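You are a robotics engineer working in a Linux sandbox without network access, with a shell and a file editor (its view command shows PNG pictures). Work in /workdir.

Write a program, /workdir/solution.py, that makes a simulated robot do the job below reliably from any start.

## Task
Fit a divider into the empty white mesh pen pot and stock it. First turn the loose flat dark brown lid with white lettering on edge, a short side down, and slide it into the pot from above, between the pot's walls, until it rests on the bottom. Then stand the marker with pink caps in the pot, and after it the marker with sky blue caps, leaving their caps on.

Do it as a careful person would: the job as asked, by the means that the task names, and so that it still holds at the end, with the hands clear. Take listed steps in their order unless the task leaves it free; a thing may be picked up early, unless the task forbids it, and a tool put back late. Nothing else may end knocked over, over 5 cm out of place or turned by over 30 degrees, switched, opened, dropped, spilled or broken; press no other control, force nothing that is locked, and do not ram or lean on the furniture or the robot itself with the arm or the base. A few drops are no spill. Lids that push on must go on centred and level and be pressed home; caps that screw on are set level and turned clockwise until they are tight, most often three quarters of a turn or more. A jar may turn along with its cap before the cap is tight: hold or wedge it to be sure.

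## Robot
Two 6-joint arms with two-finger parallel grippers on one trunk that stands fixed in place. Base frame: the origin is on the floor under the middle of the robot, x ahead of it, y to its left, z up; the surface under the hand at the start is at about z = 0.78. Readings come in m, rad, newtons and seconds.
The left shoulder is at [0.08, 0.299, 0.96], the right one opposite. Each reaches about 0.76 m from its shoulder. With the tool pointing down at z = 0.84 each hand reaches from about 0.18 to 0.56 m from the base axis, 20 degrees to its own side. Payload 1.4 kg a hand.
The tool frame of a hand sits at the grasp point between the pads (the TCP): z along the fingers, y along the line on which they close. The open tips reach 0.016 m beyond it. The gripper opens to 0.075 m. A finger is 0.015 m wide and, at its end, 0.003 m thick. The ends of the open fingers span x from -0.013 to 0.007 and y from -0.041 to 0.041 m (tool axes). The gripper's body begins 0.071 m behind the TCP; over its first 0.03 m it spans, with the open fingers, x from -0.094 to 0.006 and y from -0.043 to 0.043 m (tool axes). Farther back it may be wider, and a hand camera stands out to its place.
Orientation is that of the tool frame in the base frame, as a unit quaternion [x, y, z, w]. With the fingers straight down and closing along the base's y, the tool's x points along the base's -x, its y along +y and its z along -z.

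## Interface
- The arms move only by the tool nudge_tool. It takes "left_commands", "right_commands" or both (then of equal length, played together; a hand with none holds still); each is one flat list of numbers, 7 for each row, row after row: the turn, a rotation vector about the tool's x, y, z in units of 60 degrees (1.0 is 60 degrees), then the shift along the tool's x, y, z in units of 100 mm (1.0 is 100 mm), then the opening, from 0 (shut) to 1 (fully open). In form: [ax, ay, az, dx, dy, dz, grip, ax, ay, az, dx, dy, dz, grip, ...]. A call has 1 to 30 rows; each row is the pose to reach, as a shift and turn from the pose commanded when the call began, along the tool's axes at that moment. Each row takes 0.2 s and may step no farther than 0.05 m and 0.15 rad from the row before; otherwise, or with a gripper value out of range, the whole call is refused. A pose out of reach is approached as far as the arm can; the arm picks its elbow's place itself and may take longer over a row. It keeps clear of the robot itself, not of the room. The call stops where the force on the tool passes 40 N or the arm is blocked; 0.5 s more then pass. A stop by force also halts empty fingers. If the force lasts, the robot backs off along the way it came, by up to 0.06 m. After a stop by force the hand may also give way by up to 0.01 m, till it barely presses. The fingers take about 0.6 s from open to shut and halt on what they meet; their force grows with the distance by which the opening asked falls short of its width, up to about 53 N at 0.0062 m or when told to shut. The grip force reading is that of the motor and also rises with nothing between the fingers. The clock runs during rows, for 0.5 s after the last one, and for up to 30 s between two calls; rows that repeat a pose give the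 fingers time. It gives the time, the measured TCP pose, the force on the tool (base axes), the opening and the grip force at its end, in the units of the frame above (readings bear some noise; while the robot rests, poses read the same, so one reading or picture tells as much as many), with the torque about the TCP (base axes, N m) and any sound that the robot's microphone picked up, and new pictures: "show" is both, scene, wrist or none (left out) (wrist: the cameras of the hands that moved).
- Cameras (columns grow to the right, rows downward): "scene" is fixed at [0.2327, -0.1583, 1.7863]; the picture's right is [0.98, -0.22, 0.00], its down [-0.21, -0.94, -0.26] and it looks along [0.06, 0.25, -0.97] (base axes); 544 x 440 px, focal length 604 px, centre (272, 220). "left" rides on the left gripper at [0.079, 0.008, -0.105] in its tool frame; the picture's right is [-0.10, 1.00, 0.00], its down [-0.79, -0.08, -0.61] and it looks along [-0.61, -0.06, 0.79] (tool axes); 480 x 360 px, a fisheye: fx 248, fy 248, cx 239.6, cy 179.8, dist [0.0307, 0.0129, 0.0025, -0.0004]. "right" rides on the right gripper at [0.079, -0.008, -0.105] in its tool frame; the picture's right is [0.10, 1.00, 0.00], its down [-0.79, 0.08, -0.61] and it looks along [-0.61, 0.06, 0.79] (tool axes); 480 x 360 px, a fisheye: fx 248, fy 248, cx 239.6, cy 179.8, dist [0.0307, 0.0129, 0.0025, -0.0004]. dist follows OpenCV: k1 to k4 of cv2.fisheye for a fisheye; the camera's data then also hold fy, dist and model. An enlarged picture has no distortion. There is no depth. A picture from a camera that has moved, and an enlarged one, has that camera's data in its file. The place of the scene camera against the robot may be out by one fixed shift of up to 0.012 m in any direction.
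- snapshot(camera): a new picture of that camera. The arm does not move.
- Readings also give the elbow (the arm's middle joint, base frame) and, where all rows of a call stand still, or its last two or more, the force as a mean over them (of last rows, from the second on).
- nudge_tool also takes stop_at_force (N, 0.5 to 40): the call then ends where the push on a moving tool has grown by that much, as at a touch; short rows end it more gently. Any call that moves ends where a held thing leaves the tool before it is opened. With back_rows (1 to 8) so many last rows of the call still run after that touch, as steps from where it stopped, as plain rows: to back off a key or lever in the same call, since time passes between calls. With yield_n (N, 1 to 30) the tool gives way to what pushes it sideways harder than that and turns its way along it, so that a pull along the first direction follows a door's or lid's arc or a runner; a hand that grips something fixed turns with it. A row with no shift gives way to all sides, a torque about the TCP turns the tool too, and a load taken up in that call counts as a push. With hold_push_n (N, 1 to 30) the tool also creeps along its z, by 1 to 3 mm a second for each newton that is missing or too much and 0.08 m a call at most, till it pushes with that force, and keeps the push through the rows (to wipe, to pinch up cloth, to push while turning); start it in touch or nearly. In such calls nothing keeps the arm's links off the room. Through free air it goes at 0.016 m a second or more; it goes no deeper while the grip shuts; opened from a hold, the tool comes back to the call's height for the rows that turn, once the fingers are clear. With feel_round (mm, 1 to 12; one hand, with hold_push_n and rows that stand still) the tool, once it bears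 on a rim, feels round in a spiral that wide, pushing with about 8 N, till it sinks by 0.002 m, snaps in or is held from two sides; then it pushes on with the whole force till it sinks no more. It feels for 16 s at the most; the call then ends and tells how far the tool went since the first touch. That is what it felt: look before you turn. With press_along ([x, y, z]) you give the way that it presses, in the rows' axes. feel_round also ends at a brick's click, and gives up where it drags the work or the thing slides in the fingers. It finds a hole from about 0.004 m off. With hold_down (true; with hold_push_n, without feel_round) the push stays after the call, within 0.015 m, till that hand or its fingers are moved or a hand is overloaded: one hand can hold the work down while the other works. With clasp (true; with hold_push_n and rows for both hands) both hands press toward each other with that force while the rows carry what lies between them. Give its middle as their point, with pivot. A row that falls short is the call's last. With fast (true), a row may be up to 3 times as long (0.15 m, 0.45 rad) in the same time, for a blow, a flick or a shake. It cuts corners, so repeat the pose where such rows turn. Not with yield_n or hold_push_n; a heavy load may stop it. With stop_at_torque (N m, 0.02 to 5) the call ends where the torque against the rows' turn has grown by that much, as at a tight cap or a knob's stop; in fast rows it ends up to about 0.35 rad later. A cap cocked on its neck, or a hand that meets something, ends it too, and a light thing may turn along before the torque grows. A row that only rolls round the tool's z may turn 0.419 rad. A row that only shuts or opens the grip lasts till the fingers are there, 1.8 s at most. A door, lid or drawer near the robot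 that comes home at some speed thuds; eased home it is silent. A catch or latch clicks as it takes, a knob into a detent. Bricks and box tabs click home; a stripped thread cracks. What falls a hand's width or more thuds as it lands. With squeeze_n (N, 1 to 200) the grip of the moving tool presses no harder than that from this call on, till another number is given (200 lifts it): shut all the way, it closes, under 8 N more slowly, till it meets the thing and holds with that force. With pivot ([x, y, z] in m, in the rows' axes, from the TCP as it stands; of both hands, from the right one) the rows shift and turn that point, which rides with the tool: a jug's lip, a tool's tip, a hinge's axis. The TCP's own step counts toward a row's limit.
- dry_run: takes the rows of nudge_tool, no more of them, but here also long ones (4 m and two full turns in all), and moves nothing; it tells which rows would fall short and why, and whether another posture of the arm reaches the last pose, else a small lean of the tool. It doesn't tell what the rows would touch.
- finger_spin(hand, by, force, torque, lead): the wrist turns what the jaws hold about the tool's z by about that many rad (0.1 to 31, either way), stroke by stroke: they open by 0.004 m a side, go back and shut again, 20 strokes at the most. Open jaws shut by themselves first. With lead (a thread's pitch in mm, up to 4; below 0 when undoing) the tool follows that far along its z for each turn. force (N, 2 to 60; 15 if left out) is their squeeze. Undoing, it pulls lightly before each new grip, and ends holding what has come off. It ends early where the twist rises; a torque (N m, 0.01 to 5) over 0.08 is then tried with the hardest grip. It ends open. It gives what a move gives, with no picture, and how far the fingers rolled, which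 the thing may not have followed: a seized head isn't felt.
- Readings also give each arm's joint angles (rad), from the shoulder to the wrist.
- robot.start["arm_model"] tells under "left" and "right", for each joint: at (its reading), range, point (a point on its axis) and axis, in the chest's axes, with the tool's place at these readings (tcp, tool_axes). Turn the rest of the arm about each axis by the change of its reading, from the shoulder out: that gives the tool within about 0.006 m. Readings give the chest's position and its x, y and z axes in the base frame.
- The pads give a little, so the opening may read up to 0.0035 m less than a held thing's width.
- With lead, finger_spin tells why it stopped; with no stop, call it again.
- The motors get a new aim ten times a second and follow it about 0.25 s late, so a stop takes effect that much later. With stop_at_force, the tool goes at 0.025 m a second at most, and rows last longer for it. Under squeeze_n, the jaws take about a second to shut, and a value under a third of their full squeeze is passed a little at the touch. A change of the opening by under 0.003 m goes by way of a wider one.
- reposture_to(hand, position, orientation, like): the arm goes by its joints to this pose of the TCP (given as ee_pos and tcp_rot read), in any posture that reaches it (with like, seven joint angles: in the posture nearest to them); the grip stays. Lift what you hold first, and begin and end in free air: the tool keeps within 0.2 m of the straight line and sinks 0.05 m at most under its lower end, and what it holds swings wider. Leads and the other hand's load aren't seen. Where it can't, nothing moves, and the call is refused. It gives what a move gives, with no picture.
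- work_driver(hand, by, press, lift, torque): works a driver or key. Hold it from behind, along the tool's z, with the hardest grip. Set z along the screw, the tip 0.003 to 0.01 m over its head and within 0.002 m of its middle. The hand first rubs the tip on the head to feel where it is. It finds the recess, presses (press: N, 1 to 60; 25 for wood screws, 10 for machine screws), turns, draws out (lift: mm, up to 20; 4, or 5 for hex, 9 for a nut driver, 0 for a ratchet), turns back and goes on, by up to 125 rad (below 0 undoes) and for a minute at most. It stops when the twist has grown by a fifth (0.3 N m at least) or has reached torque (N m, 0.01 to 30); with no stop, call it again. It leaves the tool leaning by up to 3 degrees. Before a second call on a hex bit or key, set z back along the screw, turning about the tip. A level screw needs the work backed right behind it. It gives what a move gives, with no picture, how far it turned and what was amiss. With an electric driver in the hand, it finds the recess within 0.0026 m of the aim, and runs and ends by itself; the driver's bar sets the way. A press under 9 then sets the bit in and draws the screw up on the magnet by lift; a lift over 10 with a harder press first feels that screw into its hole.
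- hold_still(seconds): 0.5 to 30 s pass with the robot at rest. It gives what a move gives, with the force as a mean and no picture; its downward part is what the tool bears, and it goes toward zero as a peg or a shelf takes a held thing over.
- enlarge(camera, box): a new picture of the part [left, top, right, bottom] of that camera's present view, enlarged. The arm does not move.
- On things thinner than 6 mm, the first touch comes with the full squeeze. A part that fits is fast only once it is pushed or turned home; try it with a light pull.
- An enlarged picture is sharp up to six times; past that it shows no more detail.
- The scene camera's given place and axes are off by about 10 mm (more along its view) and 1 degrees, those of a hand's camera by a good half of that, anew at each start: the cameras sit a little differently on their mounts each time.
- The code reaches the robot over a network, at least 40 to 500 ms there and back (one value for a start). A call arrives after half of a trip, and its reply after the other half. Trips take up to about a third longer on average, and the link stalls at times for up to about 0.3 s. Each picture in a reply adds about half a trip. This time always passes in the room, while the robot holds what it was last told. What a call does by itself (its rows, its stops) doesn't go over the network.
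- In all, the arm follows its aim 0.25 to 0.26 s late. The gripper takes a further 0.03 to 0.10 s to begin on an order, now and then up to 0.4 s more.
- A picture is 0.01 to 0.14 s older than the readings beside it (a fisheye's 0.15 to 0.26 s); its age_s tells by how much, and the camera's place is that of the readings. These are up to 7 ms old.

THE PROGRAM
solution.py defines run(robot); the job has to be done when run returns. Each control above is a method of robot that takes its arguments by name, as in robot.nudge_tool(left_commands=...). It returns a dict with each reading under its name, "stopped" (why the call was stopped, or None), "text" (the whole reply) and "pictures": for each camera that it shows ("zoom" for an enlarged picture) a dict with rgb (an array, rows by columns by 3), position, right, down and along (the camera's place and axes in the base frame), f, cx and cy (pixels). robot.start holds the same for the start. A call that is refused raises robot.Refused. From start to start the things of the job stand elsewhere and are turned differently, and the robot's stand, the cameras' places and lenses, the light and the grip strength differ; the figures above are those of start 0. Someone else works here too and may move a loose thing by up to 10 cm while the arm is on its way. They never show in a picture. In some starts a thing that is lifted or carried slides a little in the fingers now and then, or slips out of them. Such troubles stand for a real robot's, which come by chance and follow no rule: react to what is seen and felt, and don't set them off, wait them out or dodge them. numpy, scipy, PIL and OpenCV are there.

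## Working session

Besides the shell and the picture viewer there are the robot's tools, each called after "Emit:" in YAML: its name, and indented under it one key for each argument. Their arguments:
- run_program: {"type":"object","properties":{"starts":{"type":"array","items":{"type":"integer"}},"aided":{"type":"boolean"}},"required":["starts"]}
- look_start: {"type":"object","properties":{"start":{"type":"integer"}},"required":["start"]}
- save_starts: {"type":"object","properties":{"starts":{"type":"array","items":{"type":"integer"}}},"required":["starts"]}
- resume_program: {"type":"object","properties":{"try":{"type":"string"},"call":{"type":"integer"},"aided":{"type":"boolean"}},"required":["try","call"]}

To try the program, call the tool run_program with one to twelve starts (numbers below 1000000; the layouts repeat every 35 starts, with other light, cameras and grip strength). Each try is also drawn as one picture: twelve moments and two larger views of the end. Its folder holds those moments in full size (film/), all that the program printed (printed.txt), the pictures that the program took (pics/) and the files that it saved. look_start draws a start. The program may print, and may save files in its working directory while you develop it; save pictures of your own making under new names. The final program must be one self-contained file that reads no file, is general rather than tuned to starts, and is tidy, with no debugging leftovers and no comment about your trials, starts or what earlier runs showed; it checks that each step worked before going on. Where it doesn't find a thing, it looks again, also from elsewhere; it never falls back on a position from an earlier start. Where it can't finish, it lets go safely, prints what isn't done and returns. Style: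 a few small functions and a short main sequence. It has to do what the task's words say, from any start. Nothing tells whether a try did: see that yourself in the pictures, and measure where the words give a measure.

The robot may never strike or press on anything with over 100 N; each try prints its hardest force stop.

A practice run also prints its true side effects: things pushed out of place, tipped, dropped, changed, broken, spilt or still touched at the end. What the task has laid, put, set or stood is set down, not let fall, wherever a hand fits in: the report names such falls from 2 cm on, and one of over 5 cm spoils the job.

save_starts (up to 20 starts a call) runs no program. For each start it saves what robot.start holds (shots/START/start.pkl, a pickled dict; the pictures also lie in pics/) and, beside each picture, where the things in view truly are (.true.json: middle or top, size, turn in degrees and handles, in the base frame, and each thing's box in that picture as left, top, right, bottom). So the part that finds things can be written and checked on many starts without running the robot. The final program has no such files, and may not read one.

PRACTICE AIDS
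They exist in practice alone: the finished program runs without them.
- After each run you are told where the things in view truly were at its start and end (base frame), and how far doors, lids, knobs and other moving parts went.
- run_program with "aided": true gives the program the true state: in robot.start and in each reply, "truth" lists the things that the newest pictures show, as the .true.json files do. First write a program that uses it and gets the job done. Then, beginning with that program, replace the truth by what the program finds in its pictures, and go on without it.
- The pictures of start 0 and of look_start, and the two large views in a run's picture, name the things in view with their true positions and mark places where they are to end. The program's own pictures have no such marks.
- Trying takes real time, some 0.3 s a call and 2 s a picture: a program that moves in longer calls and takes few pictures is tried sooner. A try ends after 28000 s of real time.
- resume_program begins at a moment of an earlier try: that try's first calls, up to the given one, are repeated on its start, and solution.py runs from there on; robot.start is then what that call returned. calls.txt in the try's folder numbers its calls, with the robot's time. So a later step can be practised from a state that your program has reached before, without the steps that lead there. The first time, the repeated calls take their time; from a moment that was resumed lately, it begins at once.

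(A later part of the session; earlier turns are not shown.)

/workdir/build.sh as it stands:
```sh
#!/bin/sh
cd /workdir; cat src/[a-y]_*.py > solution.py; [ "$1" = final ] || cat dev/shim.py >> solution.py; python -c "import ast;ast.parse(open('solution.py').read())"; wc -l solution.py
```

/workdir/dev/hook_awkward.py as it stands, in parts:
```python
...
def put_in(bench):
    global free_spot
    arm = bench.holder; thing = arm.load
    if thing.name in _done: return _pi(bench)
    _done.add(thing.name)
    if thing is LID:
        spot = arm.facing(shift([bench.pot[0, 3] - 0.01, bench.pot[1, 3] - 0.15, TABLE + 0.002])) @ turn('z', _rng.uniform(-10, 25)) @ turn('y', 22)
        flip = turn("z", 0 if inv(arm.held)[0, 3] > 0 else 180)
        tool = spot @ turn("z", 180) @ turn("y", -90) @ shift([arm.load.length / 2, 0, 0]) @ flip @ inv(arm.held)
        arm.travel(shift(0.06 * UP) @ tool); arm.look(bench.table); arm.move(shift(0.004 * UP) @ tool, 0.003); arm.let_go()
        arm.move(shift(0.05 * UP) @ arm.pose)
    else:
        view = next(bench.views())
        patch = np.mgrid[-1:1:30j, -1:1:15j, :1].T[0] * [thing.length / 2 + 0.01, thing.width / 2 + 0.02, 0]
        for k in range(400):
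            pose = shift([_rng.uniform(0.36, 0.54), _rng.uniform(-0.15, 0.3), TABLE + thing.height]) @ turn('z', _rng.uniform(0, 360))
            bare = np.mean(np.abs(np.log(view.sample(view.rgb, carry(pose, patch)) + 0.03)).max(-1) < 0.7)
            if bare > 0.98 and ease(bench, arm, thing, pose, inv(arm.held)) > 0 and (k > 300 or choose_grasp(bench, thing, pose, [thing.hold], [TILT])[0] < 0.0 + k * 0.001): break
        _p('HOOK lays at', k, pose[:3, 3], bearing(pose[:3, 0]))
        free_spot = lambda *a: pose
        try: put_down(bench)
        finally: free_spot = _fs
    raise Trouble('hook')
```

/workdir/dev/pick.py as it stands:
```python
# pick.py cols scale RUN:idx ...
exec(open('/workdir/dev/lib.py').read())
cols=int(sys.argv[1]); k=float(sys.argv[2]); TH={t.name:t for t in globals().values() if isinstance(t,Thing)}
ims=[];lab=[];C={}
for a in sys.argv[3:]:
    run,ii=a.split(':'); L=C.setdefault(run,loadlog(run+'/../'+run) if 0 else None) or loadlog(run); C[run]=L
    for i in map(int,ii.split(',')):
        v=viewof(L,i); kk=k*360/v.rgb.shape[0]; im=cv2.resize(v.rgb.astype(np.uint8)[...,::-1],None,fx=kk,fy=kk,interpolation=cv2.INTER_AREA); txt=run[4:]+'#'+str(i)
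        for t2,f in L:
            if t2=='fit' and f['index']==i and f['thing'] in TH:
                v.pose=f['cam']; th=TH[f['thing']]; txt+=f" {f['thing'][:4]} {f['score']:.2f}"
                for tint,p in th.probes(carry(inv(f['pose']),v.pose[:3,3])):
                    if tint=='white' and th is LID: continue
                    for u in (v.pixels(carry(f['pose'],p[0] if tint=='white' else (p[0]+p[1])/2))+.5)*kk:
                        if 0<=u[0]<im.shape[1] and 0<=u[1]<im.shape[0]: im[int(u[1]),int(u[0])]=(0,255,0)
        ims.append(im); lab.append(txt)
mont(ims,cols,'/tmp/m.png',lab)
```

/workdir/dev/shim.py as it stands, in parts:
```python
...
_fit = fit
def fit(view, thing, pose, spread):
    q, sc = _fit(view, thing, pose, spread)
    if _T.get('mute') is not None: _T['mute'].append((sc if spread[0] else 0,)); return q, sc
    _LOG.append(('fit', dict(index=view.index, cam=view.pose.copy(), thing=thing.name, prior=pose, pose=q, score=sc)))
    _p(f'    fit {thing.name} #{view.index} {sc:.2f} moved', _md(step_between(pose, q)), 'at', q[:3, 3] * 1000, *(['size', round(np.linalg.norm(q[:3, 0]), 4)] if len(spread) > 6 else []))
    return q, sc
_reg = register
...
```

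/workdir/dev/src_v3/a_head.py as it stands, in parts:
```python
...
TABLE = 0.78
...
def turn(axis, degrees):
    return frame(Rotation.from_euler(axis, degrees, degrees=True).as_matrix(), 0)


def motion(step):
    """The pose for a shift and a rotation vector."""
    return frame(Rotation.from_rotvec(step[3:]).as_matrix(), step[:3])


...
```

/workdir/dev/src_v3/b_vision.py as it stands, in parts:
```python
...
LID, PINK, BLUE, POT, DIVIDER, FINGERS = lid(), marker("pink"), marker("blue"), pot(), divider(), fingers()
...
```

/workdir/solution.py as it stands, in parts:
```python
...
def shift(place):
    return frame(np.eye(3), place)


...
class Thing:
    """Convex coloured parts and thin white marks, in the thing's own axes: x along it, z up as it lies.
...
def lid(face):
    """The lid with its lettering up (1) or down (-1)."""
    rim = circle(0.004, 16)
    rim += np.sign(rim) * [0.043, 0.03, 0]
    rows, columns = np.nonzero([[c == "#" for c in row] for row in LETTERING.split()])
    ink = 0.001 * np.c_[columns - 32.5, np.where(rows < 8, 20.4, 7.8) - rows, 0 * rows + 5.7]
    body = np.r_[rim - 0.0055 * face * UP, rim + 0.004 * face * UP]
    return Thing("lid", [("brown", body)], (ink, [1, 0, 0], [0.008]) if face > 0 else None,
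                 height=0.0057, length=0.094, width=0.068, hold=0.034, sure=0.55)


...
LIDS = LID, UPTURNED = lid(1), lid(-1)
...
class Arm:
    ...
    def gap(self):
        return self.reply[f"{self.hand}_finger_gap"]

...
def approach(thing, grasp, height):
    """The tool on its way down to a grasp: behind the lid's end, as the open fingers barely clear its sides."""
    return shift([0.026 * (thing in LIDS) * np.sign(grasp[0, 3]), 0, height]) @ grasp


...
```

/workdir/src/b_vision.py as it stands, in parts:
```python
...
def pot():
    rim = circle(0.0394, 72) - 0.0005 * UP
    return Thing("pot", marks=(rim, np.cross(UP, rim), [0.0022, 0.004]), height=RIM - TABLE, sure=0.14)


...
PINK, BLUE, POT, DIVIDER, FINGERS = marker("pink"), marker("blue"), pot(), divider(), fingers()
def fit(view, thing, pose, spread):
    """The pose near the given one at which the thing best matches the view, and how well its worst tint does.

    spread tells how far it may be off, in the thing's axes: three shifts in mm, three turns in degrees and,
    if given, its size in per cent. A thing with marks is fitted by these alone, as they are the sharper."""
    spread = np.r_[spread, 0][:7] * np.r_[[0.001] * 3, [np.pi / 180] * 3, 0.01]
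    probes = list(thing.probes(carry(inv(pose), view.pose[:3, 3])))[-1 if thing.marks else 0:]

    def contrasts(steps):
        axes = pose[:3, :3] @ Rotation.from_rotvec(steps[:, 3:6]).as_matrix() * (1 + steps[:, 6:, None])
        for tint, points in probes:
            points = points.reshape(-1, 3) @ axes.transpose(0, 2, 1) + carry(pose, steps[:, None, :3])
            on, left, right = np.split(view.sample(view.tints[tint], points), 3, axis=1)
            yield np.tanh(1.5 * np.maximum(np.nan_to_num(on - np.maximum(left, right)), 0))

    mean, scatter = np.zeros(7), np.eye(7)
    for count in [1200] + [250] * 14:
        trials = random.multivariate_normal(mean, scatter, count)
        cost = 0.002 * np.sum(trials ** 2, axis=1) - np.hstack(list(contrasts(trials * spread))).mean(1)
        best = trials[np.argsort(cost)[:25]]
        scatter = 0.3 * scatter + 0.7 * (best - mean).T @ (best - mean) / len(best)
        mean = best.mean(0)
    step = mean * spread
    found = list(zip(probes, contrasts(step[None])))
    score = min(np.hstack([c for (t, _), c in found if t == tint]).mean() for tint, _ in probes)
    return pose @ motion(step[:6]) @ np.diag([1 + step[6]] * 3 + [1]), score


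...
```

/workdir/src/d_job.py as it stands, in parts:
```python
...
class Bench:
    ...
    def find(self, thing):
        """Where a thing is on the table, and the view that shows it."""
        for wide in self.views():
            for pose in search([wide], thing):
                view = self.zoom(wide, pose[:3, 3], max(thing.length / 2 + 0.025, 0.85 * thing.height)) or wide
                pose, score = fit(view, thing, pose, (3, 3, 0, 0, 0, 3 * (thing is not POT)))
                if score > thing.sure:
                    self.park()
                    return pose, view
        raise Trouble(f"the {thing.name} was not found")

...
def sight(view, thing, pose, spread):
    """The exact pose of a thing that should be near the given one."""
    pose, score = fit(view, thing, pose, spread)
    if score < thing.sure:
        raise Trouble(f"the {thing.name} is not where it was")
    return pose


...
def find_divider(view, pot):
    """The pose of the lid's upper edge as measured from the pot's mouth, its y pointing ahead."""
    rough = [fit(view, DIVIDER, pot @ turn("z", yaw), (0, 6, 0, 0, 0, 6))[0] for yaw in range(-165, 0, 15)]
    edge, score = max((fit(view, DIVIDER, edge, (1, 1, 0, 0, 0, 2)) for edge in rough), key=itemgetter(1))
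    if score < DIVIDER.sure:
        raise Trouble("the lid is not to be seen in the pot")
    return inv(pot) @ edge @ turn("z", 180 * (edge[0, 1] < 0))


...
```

View /tmp/m.png

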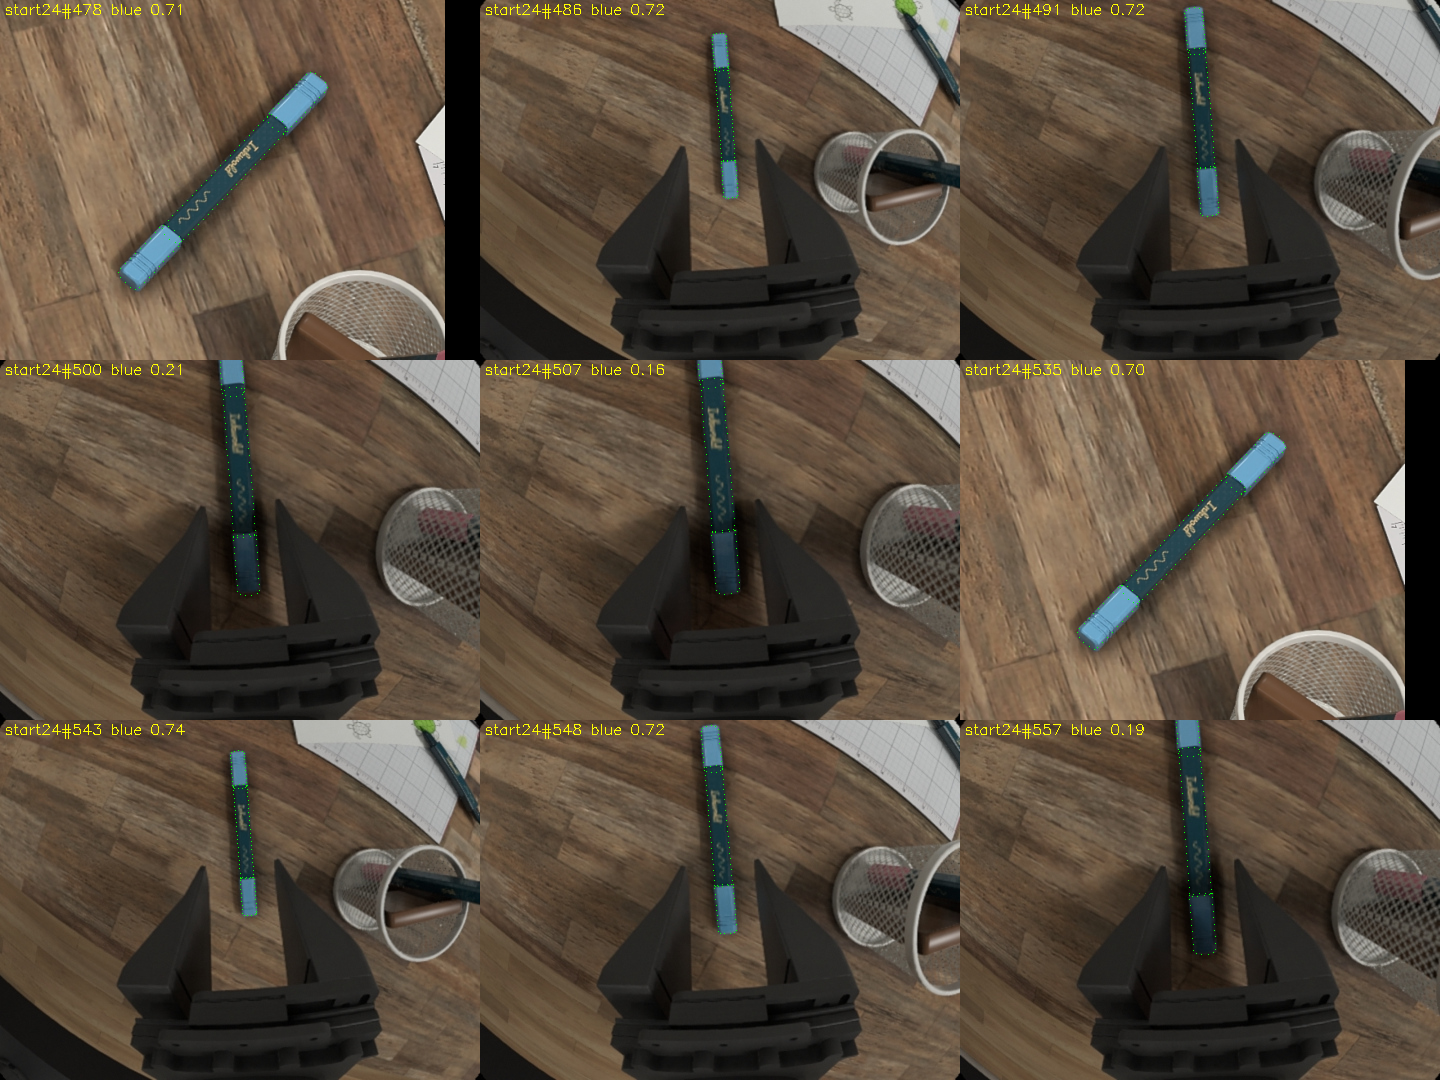

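```bash
cd /workdir && cat > dev/ed.py <<'E'
def sub(f,a,b):
    s=open(f).read(); assert s.count(a)==1,(f,a,s.count(a)); open(f,'w').write(s.replace(a,b))
h,v,c,d='src/a_head.py','src/b_vision.py','src/c_arm.py','src/d_job.py'
E
python - <<'E'
exec(open('dev/ed.py').read())
sub(v,'best matches the view, and how well its worst tint does.','best matches the view, and a score for each tint.')
sub(v,'''    score = min(np.hstack([c for (t, _), c in found if t == tint]).mean() for tint, _ in probes)
    return pose @ motion(step[:6]) @ np.diag([1 + step[6]] * 3 + [1]), score''','''    scores = [np.hstack([c for (t, _), c in found if t == tint]).mean() for tint, _ in probes]
    return pose @ motion(step[:6]) @ np.diag([1 + step[6]] * 3 + [1]), scores''')
sub(d,'''                pose, score = fit(view, thing, pose, (3, 3, 0, 0, 0, 3 * (thing is not POT)))
                if score > thing.sure:''','''                pose, scores = fit(view, thing, pose, (3, 3, 0, 0, 0, 3 * (thing is not POT)))
                if min(scores) > thing.sure:''')
sub(d,'''near the given one."""
    pose, score = fit(view, thing, pose, spread)
    if score < thing.sure:''','''near the given one, though parts of it may be in shadow."""
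    pose, scores = fit(view, thing, pose, spread)
    if max(scores) < thing.sure:''')
sub(d,'edge, score = max(','edge, (score,) = max(')
s='dev/shim.py'
sub(s,"    q, sc = _fit(view, thing, pose, spread)\n","    q, scs = _fit(view, thing, pose, spread); sc = min(scs)\n")
sub(s,"else 0,)); return q, sc","else 0,)); return q, scs")
sub(s,"{sc:.2f} moved'","{sc:.2f}/{max(scs):.2f} moved'")
sub(s,"else []))\n    return q, sc","else []))\n    return q, scs")
k='dev/hook_awkward.py'
sub(k,"TABLE + 0.002]","TABLE + 0.02]"); sub(k,"turn('y', 22)","turn('y', 11)"); sub(k,"bench.pot[0, 3] - 0.01,","bench.pot[0, 3] + 0.04,"); sub(k,"- 0.15, TABLE","- 0.14, TABLE")
E
./build.sh; cat dev/hook_awkward.py >> solution.py; grep -h "fit pot" runs/020*/dbg.txt | awk '{print $4}' | sort -n | head -5 | tr '\n' ' '; for r in 22 23 24; do grep -B12 "^   -> True" runs/020_start$r/dbg.txt | grep -c TRUE; done
```

```text
887 solution.py
0.26 0.28 0.29 0.29 0.29 7
9
5
```

Emit:
run_program:
  starts: [25,26,27]
  aided: true

```text
start 25: the program ran to its end; ended at 1066 s after 372 calls; force stops 0; side effects: none; picture: runs/021_start25/film.png
truly, at the start (base frame, m): brown ink pad lid middle [0.4, -0.2, 0.786], turned -90.0 degrees; pen pot top [0.457, -0.063, 0.784], turned -101.0 degrees; pink marker middle [0.37, 0.115, 0.787], turned 0.0 degrees; sky blue marker middle [0.46, 0.135, 0.787], turned 0.0 degrees; pink brush tip cap middle [0.37, 0.162, 0.787], turned 0.0 degrees; pink fine tip cap middle [0.37, 0.038, 0.787], turned 180.0 degrees; pen pot middle [0.457, -0.063, 0.829], turned -101.0 degrees; sky blue brush tip cap middle [0.46, 0.182, 0.787], turned 0.0 degrees; sky blue fine tip cap middle [0.46, 0.058, 0.787], turned 180.0 degrees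; dark green fine tip cap middle [0.609, 0.222, 0.787], turned 54.0 degrees; light green marker middle [0.626, -0.096, 0.79], turned 157.0 degrees; white card panel middle [0.598, -0.295, 0.78]; turtle card strip middle [0.642, 0.025, 0.784]; dark green marker middle [0.672, 0.178, 0.787], turned -126.0 degrees; grid paper pad middle [0.646, -0.008, 0.782], turned -92.0 degrees; light green fine tip cap middle [0.692, 0.203, 0.787], turned 61.0 degrees
truly, at the end (base frame, m): brown ink pad lid middle [0.45, -0.234, 0.786], turned -148.0 degrees; pen pot top [0.457, -0.063, 0.784], turned -101.0 degrees; pink marker middle [0.37, 0.115, 0.787], turned 0.0 degrees; sky blue marker middle [0.46, 0.135, 0.787], turned 0.0 degrees; pencil middle [0.35, 0.6, 0.784], turned -90.0 degrees; pencil middle [0.4, 0.6, 0.784], turned -90.0 degrees; spray button middle [0.58, 0.575, 0.892], slid to -0.0 (shut 0.0, open 0.006); pink brush tip cap middle [0.37, 0.162, 0.787], turned 0.0 degrees; stamp scrubber middle [0.575, 0.44, 0.786], turned -88.0 degrees; stamp cleaner spray middle [0.58, 0.575, 0.83], turned -90.0 degrees; sky blue brush tip cap middle [0.46, 0.182, 0.787], turned 0.0 degrees; green card strip middle [0.59, -0.41, 0.78]; dotted embossing plate middle [0.575, -0.575, 0.783], turned -88.0 degrees
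truly, parts that move: spray button slides from 0 (shut) to 6 (open) mm: -0 at the start, -0 to -0 on the way, -0 at the end; square punch lever turns from 0 (shut) to 20 (open) degrees: -0 at the start, -0 to -0 on the way, -0 at the end; square punch ram slides from 0 (shut) to 8 (open) mm: -0 at the start, -0 to -0 on the way, -0 at the end
hook
the lid is not to be seen in the pot
the lid was not found
the lid is not where it was
the lid is not to be seen in the pot
the lid was not found
the lid is not where it was
the lid is not to be seen in the pot
the lid was not found
the lid is not where it was
the lid is not to be seen in the pot
the lid was not found
the lid is not where it was
the lid is not to be seen in the pot
the lid was not found
the lid is not where it was
the lid is not to be seen in the pot
the lid was not found
the lid is not where it was
the lid is not to be seen in the pot
the lid was not found
the lid is not where it was
the lid is not to be seen in the pot
not in the pot: lid, pink marker, blue marker

start 26: the program ran to its end; ended at 931 s after 315 calls; force stops 0; side effects: none; picture: runs/021_start26/film.png
truly, at the start (base frame, m): brown ink pad lid middle [0.35, -0.15, 0.786], turned -90.0 degrees; pen pot top [0.398, 0.007, 0.784], turned 43.0 degrees; pink marker middle [0.32, 0.165, 0.787], turned 0.0 degrees; sky blue marker middle [0.41, 0.185, 0.787], turned 0.0 degrees; pink brush tip cap middle [0.32, 0.212, 0.787], turned 0.0 degrees; sky blue brush tip cap middle [0.41, 0.232, 0.787], turned 0.0 degrees; pink fine tip cap middle [0.32, 0.088, 0.787], turned 180.0 degrees; sky blue fine tip cap middle [0.41, 0.108, 0.787], turned 180.0 degrees; pen pot middle [0.398, 0.007, 0.829], turned 43.0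 degrees; dark green fine tip cap middle [0.559, 0.272, 0.787], turned 54.0 degrees; dotted embossing plate middle [0.525, -0.525, 0.783], turned -88.0 degrees; green card strip middle [0.54, -0.36, 0.78]; dark green marker middle [0.621, 0.228, 0.787], turned -126.0 degrees; turtle card strip middle [0.592, 0.075, 0.784]; light green fine tip cap middle [0.642, 0.253, 0.787], turned 61.0 degrees; white card panel middle [0.548, -0.245, 0.78]
truly, at the end (base frame, m): brown ink pad lid middle [0.381, -0.17, 0.786], turned -142.0 degrees; pen pot top [0.398, 0.007, 0.784], turned 43.0 degrees; pink marker middle [0.32, 0.165, 0.787], turned 0.0 degrees; sky blue marker middle [0.41, 0.185, 0.787], turned 0.0 degrees; pencil middle [0.3, 0.65, 0.784], turned -90.0 degrees; pencil middle [0.35, 0.65, 0.784], turned -90.0 degrees; spray button middle [0.53, 0.625, 0.892], slid to -0.0 (shut 0.0, open 0.006); pink brush tip cap middle [0.32, 0.212, 0.787], turned 0.0 degrees; stamp scrubber middle [0.525, 0.49, 0.786], turned -88.0 degrees; sky blue brush tip cap middle [0.41, 0.232, 0.787], turned 0.0 degrees; dotted embossing plate middle [0.525, -0.525, 0.783], turned -88.0 degrees; stamp cleaner spray middle [0.53, 0.625, 0.83], turned -90.0 degrees; green card strip middle [0.54, -0.36, 0.78]; white card panel middle [0.548, -0.245, 0.78]; dark green fine tip cap middle [0.559, 0.272, 0.787], turned 54.0 degrees
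truly, parts that move: spray button slides from 0 (shut) to 6 (open) mm: -0 at the start, -0 to -0 on the way, -0 at the end; square punch ram slides from 0 (shut) to 8 (open) mm: -0 at the start, -0 to -0 on the way, -0 at the end; square punch lever turns from 0 (shut) to 20 (open) degrees: -0 at the start, -0 to -0 on the way, -0 at the end
hook
the lid is not to be seen in the pot
the lid was not found
the lid is not where it was
the lid is not to be seen in the pot
the lid was not found
the lid is not where it was
the lid is not to be seen in the pot
the lid was not found
the lid is not where it was
the lid is not to be seen in the pot
the lid was not found
the lid is not where it was
the lid is not to be seen in the pot
the lid was not found
the lid is not where it was
the lid is not to be seen in the pot
the lid was not found
the lid is not where it was
the lid is not to be seen in the pot
the lid was not found
the lid is not where it was
the lid is not to be seen in the pot
not in the pot: lid, pink marker, blue marker

start 27: the program ran to its end; ended at 1073 s after 374 calls; force stops 0; side effects: none; picture: runs/021_start27/film.png
truly, at the start (base frame, m): brown ink pad lid middle [0.4, -0.15, 0.786], turned -90.0 degrees; pen pot top [0.42, 0.0, 0.784], turned 129.0 degrees; pink marker middle [0.37, 0.165, 0.787], turned 0.0 degrees; sky blue marker middle [0.46, 0.185, 0.787], turned 0.0 degrees; pink brush tip cap middle [0.37, 0.212, 0.787], turned 0.0 degrees; sky blue brush tip cap middle [0.46, 0.232, 0.787], turned 0.0 degrees; pink fine tip cap middle [0.37, 0.088, 0.787], turned 180.0 degrees; sky blue fine tip cap middle [0.46, 0.108, 0.787], turned 180.0 degrees; pen pot middle [0.42, 0.0, 0.829], turned 129.0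 degrees; dark green fine tip cap middle [0.609, 0.272, 0.787], turned 54.0 degrees; dotted embossing plate middle [0.575, -0.525, 0.783], turned -88.0 degrees; green card strip middle [0.59, -0.36, 0.78]; dark green marker middle [0.671, 0.228, 0.787], turned -126.0 degrees; turtle card strip middle [0.642, 0.075, 0.784]; light green fine tip cap middle [0.692, 0.253, 0.787], turned 61.0 degrees; stamp scrubber middle [0.575, 0.49, 0.786], turned -88.0 degrees
truly, at the end (base frame, m): brown ink pad lid middle [0.399, -0.162, 0.786], turned -159.0 degrees; pen pot top [0.42, 0.0, 0.784], turned 129.0 degrees; pink marker middle [0.37, 0.165, 0.787], turned 0.0 degrees; sky blue marker middle [0.46, 0.185, 0.787], turned 0.0 degrees; pencil middle [0.35, 0.65, 0.784], turned -90.0 degrees; pink brush tip cap middle [0.37, 0.212, 0.787], turned 0.0 degrees; pencil middle [0.4, 0.65, 0.784], turned -90.0 degrees; sky blue brush tip cap middle [0.46, 0.232, 0.787], turned 0.0 degrees; spray button middle [0.58, 0.625, 0.892], slid to -0.0 (shut 0.0, open 0.006); stamp scrubber middle [0.575, 0.49, 0.786], turned -88.0 degrees; dotted embossing plate middle [0.575, -0.525, 0.783], turned -88.0 degrees; stamp cleaner spray middle [0.58, 0.625, 0.83], turned -90.0 degrees; green card strip middle [0.59, -0.36, 0.78]
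truly, parts that move: spray button slides from 0 (shut) to 6 (open) mm: -0 at the start, -0 to -0 on the way, -0 at the end; square punch ram slides from 0 (shut) to 8 (open) mm: -0 at the start, -0 to -0 on the way, -0 at the end; square punch lever turns from 0 (shut) to 20 (open) degrees: -0 at the start, -0 to -0 on the way, -0 at the end
hook
the lid is not to be seen in the pot
the lid was not found
the lid is not where it was
the lid is not to be seen in the pot
the lid was not found
the lid is not where it was
the lid is not to be seen in the pot
the lid was not found
the lid is not where it was
the lid is not to be seen in the pot
the lid was not found
the lid is not where it was
the lid is not to be seen in the pot
the lid was not found
the lid is not where it was
the lid is not to be seen in the pot
the lid was not found
the lid is not where it was
the lid is not to be seen in the pot
the lid was not found
the lid is not where it was
the lid is not to be seen in the pot
not in the pot: lid, pink marker, blue marker
```

```bash
cd /workdir && for r in 25 26 27; do grep -m1 -A14 "== fetch lid call [0-9][0-9]\+$" <(tail -n +30 runs/021_start$r/dbg.txt) | grep -v "move\b\|LAG\|TRUE\|look" | sed 's/ \+/ /g' | cut -c1-110; done; A=""; for r in 25 26 27; do I=$(grep -m1 -A14 "== fetch lid call [0-9][0-9]\+$" <(tail -n +30 runs/021_start$r/dbg.txt) | grep "fit lid" | grep -o "#[0-9]*" | tr -d '#' | head -3| tr '\n' ',' | sed 's/,$//'); A="$A 021_start$r:$I"; done; echo $A; python dev/pick.py 3 1.0 $A
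```

```text
== fetch lid call 70
 fit lid #127 0.45/0.45 moved [-0.9 -4.8 0. 0. 0. -3.5] at [ 474.1 -246.4 785.7]
 fit lid #129 0.27/0.27 moved [ 2.4 -0.8 0. 0. 0. 0.1] at [454.8 556.4 785.7]
 fit lid #131 0.26/0.26 moved [1.2 1.2 0. 0. 0. 0.3] at [394.8 555.2 785.7]
 fit lid #138 0.70/0.70 moved [ 2.2 -0.3 0. 0. 0. 2.2] at [ 476.1 -245.1 785.7]
== pick_up lid call 82
 fit lid #148 0.24/0.24 moved [-2.7 -1. -0.3 0. 0. 0.4] at [ 474.3 -247.4 785.4]
== TROUBLE in pick_up the lid is not where it was
== TROUBLE in fetch the lid is not where it was
== stands_in_pot lid call 86
 fit pot #155 0.49/0.49 moved [-0.2 -0.8 0. 0. 0. 0. ] at [479.8 -74.8 878. ]
== fetch lid call 69
 fit lid #126 0.61/0.61 moved [ 0.5 -1.5 0. 0. 0. 2. ] at [ 395.3 -188.9 785.7]
== pick_up lid call 73
 fit lid #133 0.28/0.28 moved [-1.4 -1.4 -0.4 0. 0. 0.6] at [ 395.1 -191. 785.3]
== TROUBLE in pick_up the lid is not where it was
== TROUBLE in fetch the lid is not where it was
== stands_in_pot lid call 77
 fit pot #140 0.45/0.45 moved [0.4 1. 0. 0. 0. 0. ] at [408.4 -11. 878. ]
 fit pot #147 0.28/0.28 moved [ 1.7 -0.1 0. 0. 0. 0. ] at [410. -11.1 878. ]
 divider #140 NONE 0.00
== TROUBLE in stands_in_pot the lid is not to be seen in the pot
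 fit pot #153 0.45/0.45 moved [0.4 1. 0. 0. 0. 0. ] at [408.4 -11. 878. ]
 fit lid #156 0.07/0.07 moved [-8. -0.2 0. 0. 0. 2.4] at [712.2 -58. 785.7]
== fetch lid call 72
 fit lid #131 0.54/0.54 moved [ 0.3 -0.7 0. 0. 0. -1.6] at [ 404.5 -152.5 785.7]
 fit lid #133 0.26/0.26 moved [ 0.2 13.1 0. 0. 0. 4.1] at [ 412.2 -171.5 785.7]
 fit lid #135 0.30/0.30 moved [-15.4 -1.1 0. 0. 0. -1.6] at [ 411.3 -135.6 785.7]
 fit lid #142 0.60/0.60 moved [ 2.4 -0.1 0. 0. 0. -1.6] at [ 406.2 -153.1 785.7]
== pick_up lid call 84
 fit lid #152 0.22/0.22 moved [-1.5 -2.8 -0.2 0. 0. 1.7] at [ 405.8 -156.3 785.5]
== TROUBLE in pick_up the lid is not where it was
== TROUBLE in fetch the lid is not where it was
== stands_in_pot lid call 88
 fit pot #159 0.47/0.47 moved [-0.9 -1.2 0. 0. 0. 0. ] at [421.1 8.8 878. ]
 fit pot #166 0.28/0.28 moved [1. 0.3 0. 0. 0. 0. ] at [422.2 9.1 878. ]
021_start25:127,129,131 021_start26:126,133,156 021_start27:131,133,135
```

View /tmp/m.png

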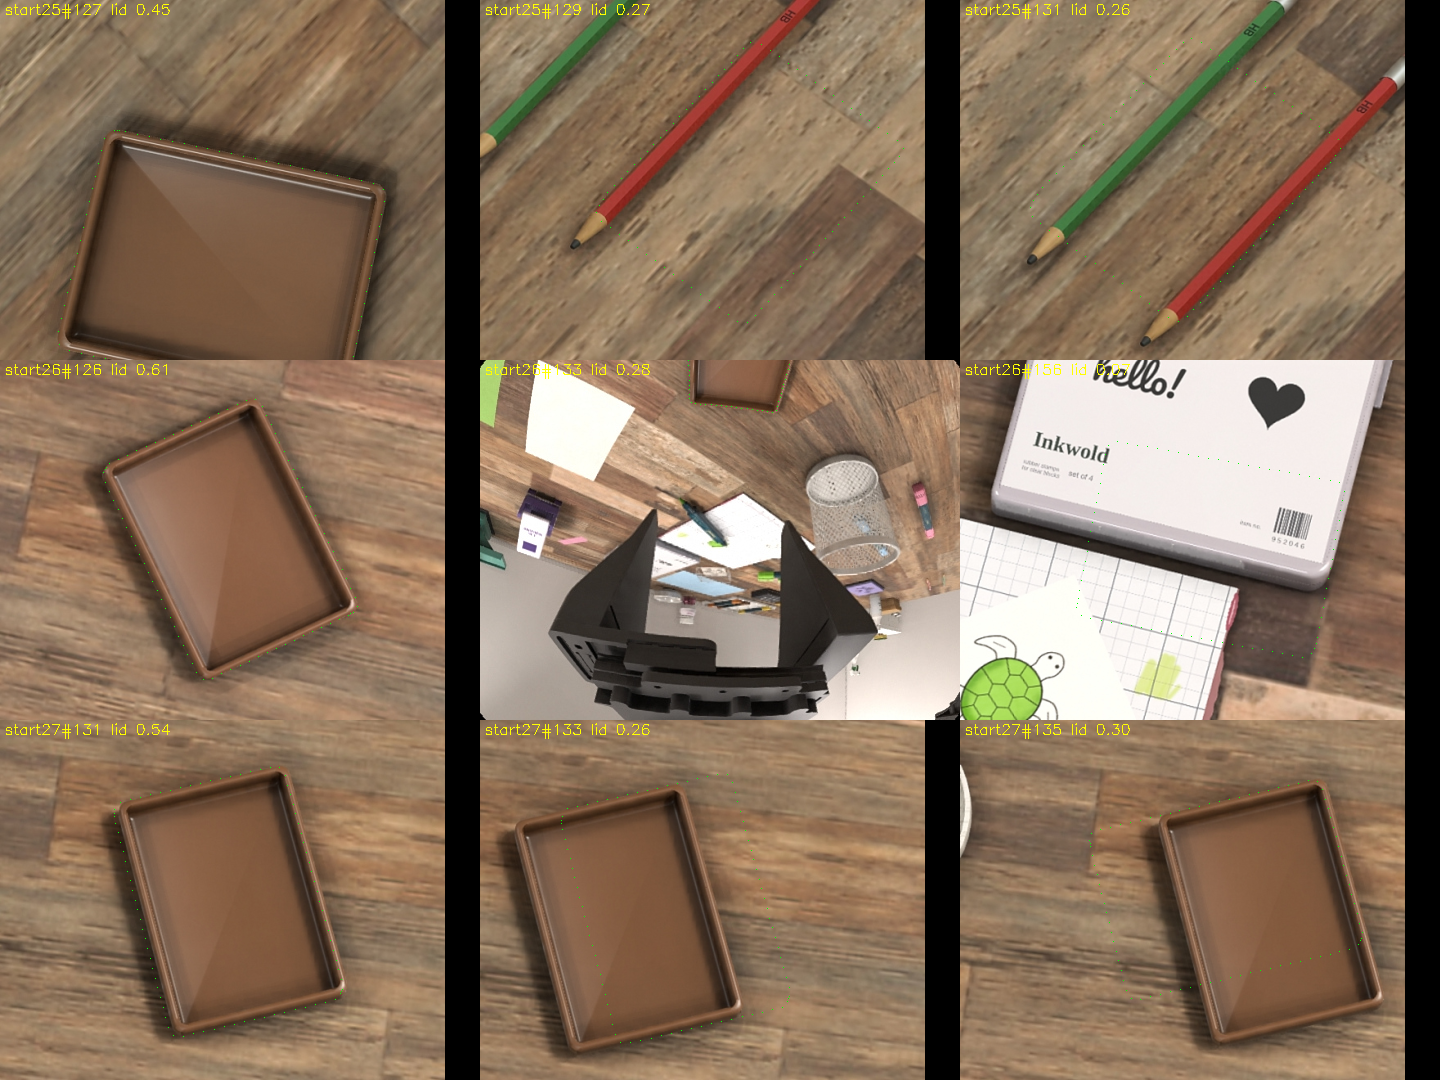

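```bash
cd /workdir && python - <<'E'
exec(open('dev/ed.py').read())
sub(d,'''    """The tool on its way down to a grasp: behind the lid's end, as the open fingers barely clear its sides."""
    return shift([0.026 * (thing is LID) * np.sign(grasp[0, 3]), 0, height]) @ grasp'''.replace('thing is LID','thing in LIDS'),
'''    """The tool on its way down to a grasp, with the thing in view; behind the lid, which barely fits in the gap."""
    end = np.sign(grasp[0, 3])
    return shift([end * (0.026 * (thing in LIDS) - 1.5 * height * max(end * grasp[0, 2], 0)), 0, height]) @ grasp''')
sub(v,'''    return Thing("lid", [("brown", body)], (ink, [1, 0, 0], [0.008]) if face > 0 else None,
                 height=0.0057, length=0.094, width=0.068, hold=0.034, sure=0.55)''','''    marks, sure = ((ink, [1, 0, 0], [0.008]), 0.55) if face > 0 else (None, 0.38)
    return Thing("lid", [("brown", body)], marks, height=0.0057, length=0.094, width=0.068, hold=0.034, sure=sure)''')
sub(d,'''    if max(scores) < thing.sure:''','''    if max(scores) < 0.8 * thing.sure:''')
E
./build.sh; cat dev/hook_awkward.py >> solution.py; grep -h -A3 "  look" runs/01[34]*/dbg.txt runs/020*/dbg.txt | grep "fit pot" | awk '{print $4}' | cut -c1-4| sort -n | head -8 | tr '\n' ' '
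```

```text
888 solution.py
0.16 0.26 0.28 0.28 0.28 0.28 0.28 0.28 
```

```bash
cd /workdir && python - <<'E'
exec(open('dev/ed.py').read())
sub(v,"(None, 0.38)","(None, 0.34)")
sub(d,'''0.8 * thing.sure:''','''thing.sure:''')
E
./build.sh; cat dev/hook_awkward.py >> solution.py
```

```text
888 solution.py
```

Emit:
run_program:
  starts: [25,26,28]
  aided: true

```text
start 25: the program ran to its end; ended at 1800 s after 635 calls; force stops 0; side effects: none; picture: runs/022_start25/film.png
truly, at the start (base frame, m): brown ink pad lid middle [0.4, -0.2, 0.786], turned -90.0 degrees; pen pot top [0.457, -0.063, 0.784], turned -101.0 degrees; pink marker middle [0.37, 0.115, 0.787], turned 0.0 degrees; sky blue marker middle [0.46, 0.135, 0.787], turned 0.0 degrees; pink brush tip cap middle [0.37, 0.162, 0.787], turned 0.0 degrees; pink fine tip cap middle [0.37, 0.038, 0.787], turned 180.0 degrees; pen pot middle [0.457, -0.063, 0.829], turned -101.0 degrees; sky blue brush tip cap middle [0.46, 0.182, 0.787], turned 0.0 degrees; sky blue fine tip cap middle [0.46, 0.058, 0.787], turned 180.0 degrees; dark green fine tip cap middle [0.609, 0.222, 0.787], turned 54.0 degrees; light green marker middle [0.626, -0.096, 0.79], turned 157.0 degrees; white card panel middle [0.598, -0.295, 0.78]; turtle card strip middle [0.642, 0.025, 0.784]; dark green marker middle [0.672, 0.178, 0.787], turned -126.0 degrees; grid paper pad middle [0.646, -0.008, 0.782], turned -92.0 degrees; light green fine tip cap middle [0.692, 0.203, 0.787], turned 61.0 degrees
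truly, at the end (base frame, m): brown ink pad lid middle [0.485, -0.103, 0.831], turned -139.0 degrees; pen pot top [0.488, -0.102, 0.784], turned -89.0 degrees; pink marker middle [0.511, -0.114, 0.872], turned -130.0 degrees; sky blue marker middle [0.347, 0.183, 0.787], turned 0.0 degrees; pencil middle [0.35, 0.6, 0.784], turned -90.0 degrees; pencil middle [0.4, 0.6, 0.784], turned -90.0 degrees; sky blue brush tip cap middle [0.347, 0.229, 0.787], turned 0.0 degrees; stamp cleaner spray middle [0.58, 0.575, 0.83], turned -90.0 degrees; stamp scrubber middle [0.575, 0.44, 0.786], turned -88.0 degrees; pink brush tip cap middle [0.52, -0.133, 0.914], turned -130.0 degrees; green card strip middle [0.59, -0.41, 0.78]; dotted embossing plate middle [0.575, -0.575, 0.783], turned -88.0 degrees; sky blue fine tip cap middle [0.347, 0.106, 0.787], turned -180.0 degrees
truly, parts that move: spray button slides from 0 (shut) to 6 (open) mm: -0 at the start, -0 to -0 on the way, -0 at the end; square punch lever turns from 0 (shut) to 20 (open) degrees: -0 at the start, -0 to -0 on the way, -0 at the end; square punch ram slides from 0 (shut) to 8 (open) mm: -0 at the start, -0 to -0 on the way, -0 at the end
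hook
the lid is not to be seen in the pot
the lid was not found
hook
hook
the left hand was held up on its way
the left hand was held up on its way
the left hand was held up on its way
the left hand was held up on its way
the left hand was held up on its way
the left hand was held up on its way
the left hand was held up on its way
not in the pot: blue marker

start 26: the program ran to its end; ended at 1224 s after 422 calls; force stops 0; side effects: none; picture: runs/022_start26/film.png
truly, at the start (base frame, m): brown ink pad lid middle [0.35, -0.15, 0.786], turned -90.0 degrees; pen pot top [0.398, 0.007, 0.784], turned 43.0 degrees; pink marker middle [0.32, 0.165, 0.787], turned 0.0 degrees; sky blue marker middle [0.41, 0.185, 0.787], turned 0.0 degrees; pink brush tip cap middle [0.32, 0.212, 0.787], turned 0.0 degrees; sky blue brush tip cap middle [0.41, 0.232, 0.787], turned 0.0 degrees; pink fine tip cap middle [0.32, 0.088, 0.787], turned 180.0 degrees; sky blue fine tip cap middle [0.41, 0.108, 0.787], turned 180.0 degrees; pen pot middle [0.398, 0.007, 0.829], turned 43.0 degrees; dark green fine tip cap middle [0.559, 0.272, 0.787], turned 54.0 degrees; dotted embossing plate middle [0.525, -0.525, 0.783], turned -88.0 degrees; green card strip middle [0.54, -0.36, 0.78]; dark green marker middle [0.621, 0.228, 0.787], turned -126.0 degrees; turtle card strip middle [0.592, 0.075, 0.784]; light green fine tip cap middle [0.642, 0.253, 0.787], turned 61.0 degrees; white card panel middle [0.548, -0.245, 0.78]
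truly, at the end (base frame, m): brown ink pad lid middle [0.394, 0.01, 0.831], turned -46.0 degrees; pen pot top [0.397, 0.007, 0.784], turned 41.0 degrees; pink marker middle [0.388, -0.016, 0.87], turned -125.0 degrees; sky blue marker middle [0.402, 0.034, 0.875], turned -127.0 degrees; pencil middle [0.35, 0.65, 0.784], turned -90.0 degrees; spray button middle [0.53, 0.625, 0.892], slid to -0.0 (shut 0.0, open 0.006); dotted embossing plate middle [0.525, -0.525, 0.783], turned -88.0 degrees; stamp scrubber middle [0.525, 0.49, 0.786], turned -88.0 degrees; green card strip middle [0.54, -0.36, 0.78]; stamp cleaner spray middle [0.53, 0.625, 0.83], turned -90.0 degrees; white card panel middle [0.548, -0.245, 0.78]; pink brush tip cap middle [0.37, -0.03, 0.911], turned -125.0 degrees; dark green fine tip cap middle [0.561, 0.273, 0.787], turned 54.0 degrees
truly, parts that move: spray button slides from 0 (shut) to 6 (open) mm: -0 at the start, -0 to -0 on the way, -0 at the end; square punch ram slides from 0 (shut) to 8 (open) mm: -0 at the start, -0 to -0 on the way, -0 at the end; square punch lever turns from 0 (shut) to 20 (open) degrees: -0 at the start, -0 to -0 on the way, -0 at the end
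hook
the lid is not to be seen in the pot
the lid was not found
the left hand was held up on its way
the lid is not to be seen in the pot
the lid was not found
hook
hook
done

start 28: the program ran to its end; ended at 1029 s after 364 calls; force stops 0; side effects: none; picture: runs/022_start28/film.png
truly, at the start (base frame, m): brown ink pad lid middle [0.4, -0.15, 0.786], turned -90.0 degrees; pen pot top [0.464, -0.003, 0.784], turned -160.0 degrees; pink marker middle [0.37, 0.165, 0.787], turned 0.0 degrees; sky blue marker middle [0.46, 0.185, 0.787], turned 0.0 degrees; pink brush tip cap middle [0.37, 0.212, 0.787], turned 0.0 degrees; sky blue brush tip cap middle [0.46, 0.232, 0.787], turned 0.0 degrees; pink fine tip cap middle [0.37, 0.088, 0.787], turned 180.0 degrees; pen pot middle [0.464, -0.003, 0.829], turned -160.0 degrees; sky blue fine tip cap middle [0.46, 0.108, 0.787], turned 180.0 degrees; dark green fine tip cap middle [0.609, 0.272, 0.787], turned 54.0 degrees; white card panel middle [0.598, -0.245, 0.78]; light green marker middle [0.626, -0.046, 0.79], turned 157.0 degrees; dark green marker middle [0.672, 0.228, 0.787], turned -126.0 degrees; turtle card strip middle [0.642, 0.075, 0.784]; light green fine tip cap middle [0.692, 0.253, 0.787], turned 61.0 degrees; stamp scrubber middle [0.575, 0.49, 0.786], turned -88.0 degrees
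truly, at the end (base frame, m): brown ink pad lid middle [0.463, -0.01, 0.831], turned 32.0 degrees; pen pot top [0.466, -0.008, 0.784], turned -160.0 degrees; pink marker middle [0.489, -0.024, 0.875], turned -126.0 degrees; sky blue marker middle [0.464, -0.035, 0.875], turned -131.0 degrees; pencil middle [0.35, 0.65, 0.784], turned -90.0 degrees; pencil middle [0.4, 0.65, 0.784], turned -90.0 degrees; stamp scrubber middle [0.575, 0.49, 0.786], turned -88.0 degrees; dotted embossing plate middle [0.575, -0.525, 0.783], turned -88.0 degrees; green card strip middle [0.59, -0.36, 0.78]
truly, parts that move: spray button slides from 0 (shut) to 6 (open) mm: -0 at the start, -0 to -0 on the way, -0 at the end; square punch ram slides from 0 (shut) to 8 (open) mm: -0 at the start, -0 to -0 on the way, -0 at the end; square punch lever turns from 0 (shut) to 20 (open) degrees: -0 at the start, -0 to -0 on the way, -0 at the end
hook
the lid is not to be seen in the pot
the lid was not found
hook
hook
done
```

```bash
cd /workdir && grep -n "HOOK\|==\|-> \|TRUE pen\|divider" runs/022_start25/dbg.txt | sed 's/ \+/ /g; s/ \[0.78, 0.878\]//' | grep -v "stands_in\|== fetch\|free_spot\|in fetch" | cut -c1-100 | head -70; grep -n -B8 "held up" runs/022_start26/dbg.txt | sed 's/ \+/ /g' | cut -c1-120 | head -12
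```

```text
9:== pick_up lid call 18
14: TRUE pen pot [0.457, -0.063, 0.829] yaw -101.0 tilt 0
37: divider #76 NONE 0.00
53:== pick_up lid call 74
70:== put_down call 90
73: -> (array([ 370. , -210. , 785.7]), np.float64(89.99999999999999))
81:== pick_up lid call 106
96:== put_in call 118
118: TRUE pen pot [0.458, -0.066, 0.829] yaw -103.0 tilt 0
128: TRUE pen pot [0.457, -0.065, 0.829] yaw -103.0 tilt 0
139: TRUE pen pot [0.456, -0.064, 0.829] yaw -104.0 tilt 0
141: divider #294 0.77 [ -2.4 1.1 0. 0. 0. -60.5]
142: divider #301 0.74 [ -2.8 0.3 0. 0. 0. -60.3]
143: -> True
148:== pick_up pink marker call 169
166:HOOK lays at 115 [ 0.4 -0. 0.8] 89.66944589624602
167:== put_down call 191
181: -> False
185:== pick_up pink marker call 216
204:== put_in call 233
208: divider #444 0.71 [ -2.2 1. 0. 0. 0. -60.2]
251: -> True
255:== pick_up blue marker call 281
268:HOOK lays at 94 [ 0.4 -0. 0.8] 66.39866135672861
269:== put_down call 301
283: -> False
287:== pick_up blue marker call 326
302:== put_in call 340
306: divider #643 0.71 [ -5.9 -3. 0. 0. 0. -62.5]
324:== TROUBLE in put_in the left hand was held up on its way
325:== put_down call 357
328: -> (array([370. , 140. , 786.7]), np.float64(89.99999999999999))
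334: TRUE pen pot [0.463, -0.072, 0.829] yaw -101.0 tilt 0
345:== pick_up blue marker call 380
362:== put_in call 394
366: divider #747 0.71 [ -6.1 -2.2 0. 0. 0. -59.8]
384:== TROUBLE in put_in the left hand was held up on its way
387:== put_in call 419
393: TRUE pen pot [0.471, -0.08, 0.829] yaw -99.0 tilt 0
395: divider #793 0.71 [ -6. -2.8 0. 0. 0. -57.4]
415:== TROUBLE in put_in the left hand was held up on its way
416:== put_down call 438
419: -> (array([370. , 140. , 786.7]), np.float64(89.99999999999999))
425: TRUE pen pot [0.471, -0.081, 0.829] yaw -98.0 tilt 0
435:== pick_up blue marker call 461
453:== put_in call 476
457: divider #901 0.72 [ -4.4 -1.1 0. 0. 0. -57.3]
477:== TROUBLE in put_in the left hand was held up on its way
480:== put_in call 503
486: TRUE pen pot [0.478, -0.088, 0.829] yaw -96.0 tilt 0
488: divider #951 0.71 [ -4.2 -1.1 0. 0. 0. -55.3]
507:== TROUBLE in put_in the left hand was held up on its way
508:== put_down call 522
511: -> (array([370. , 140. , 786.7]), np.float64(89.99999999999999))
517: TRUE pen pot [0.484, -0.095, 0.829] yaw -94.0 tilt 0
526:== pick_up blue marker call 545
544:== put_in call 559
549: divider #1058 0.69 [ -5.1 -0.8 0. 0. 0. -53.7]
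575:== TROUBLE in put_in the left hand was held up on its way
578:== put_in call 590
583: TRUE pen pot [0.486, -0.099, 0.829] yaw -92.0 tilt 0
585: divider #1117 0.72 [ -4.6 -0.7 0. 0. 0. -51.2]
613:== TROUBLE in put_in the left hand was held up on its way
614:== put_down call 615
617: -> (array([370. , 140. , 786.7]), np.float64(89.99999999999999))
622: TRUE pen pot [0.488, -0.102, 0.829] yaw -89.0 tilt 0
80- fit lid #164 0.40/0.40 moved [ 0.2 0.1 -0.7 0. 0. 0.4] at [ 385. -163.6 782.3]
81- move left t=240.8 calls 3 left [ 0.2 1.3 -1. ] [ 0.2 -0. 0.1] F [0.8, -1.6, 0.5]
82- look #173 call 95 left True corr [ 0.3 -0.6 1.1] [-0.1 0. -0.2] tcp [ 319.3 -178.3 803.1] gap 0.0751
83- fit lid #173 0.44/0.44 moved [ 0.1 0.5 -0.9 0. 0. 0. ] at [ 385. -163.1 781.4]
84- LAG left [-4. 1.1 0. -2. -1.2 -2.9]
85- move left t=244.1 calls 1 left [-5.5 -0.3 1.4] [0.1 0.1 0.2] F [-1.6, -3.0, 0.6]
86- LAG left [ 2.4 2.7 -0.4 -1.8 -1.3 -0.5]
87- move left t=245.3 calls 1 left [7.4 1.6 8. ] [-0.3 0.2 -0.8] F [-0.8, 4.2, 1.9]
88:== TROUBLE in pick_up the left hand was held up on its way
89:== TROUBLE in fetch the left hand was held up on its way
```

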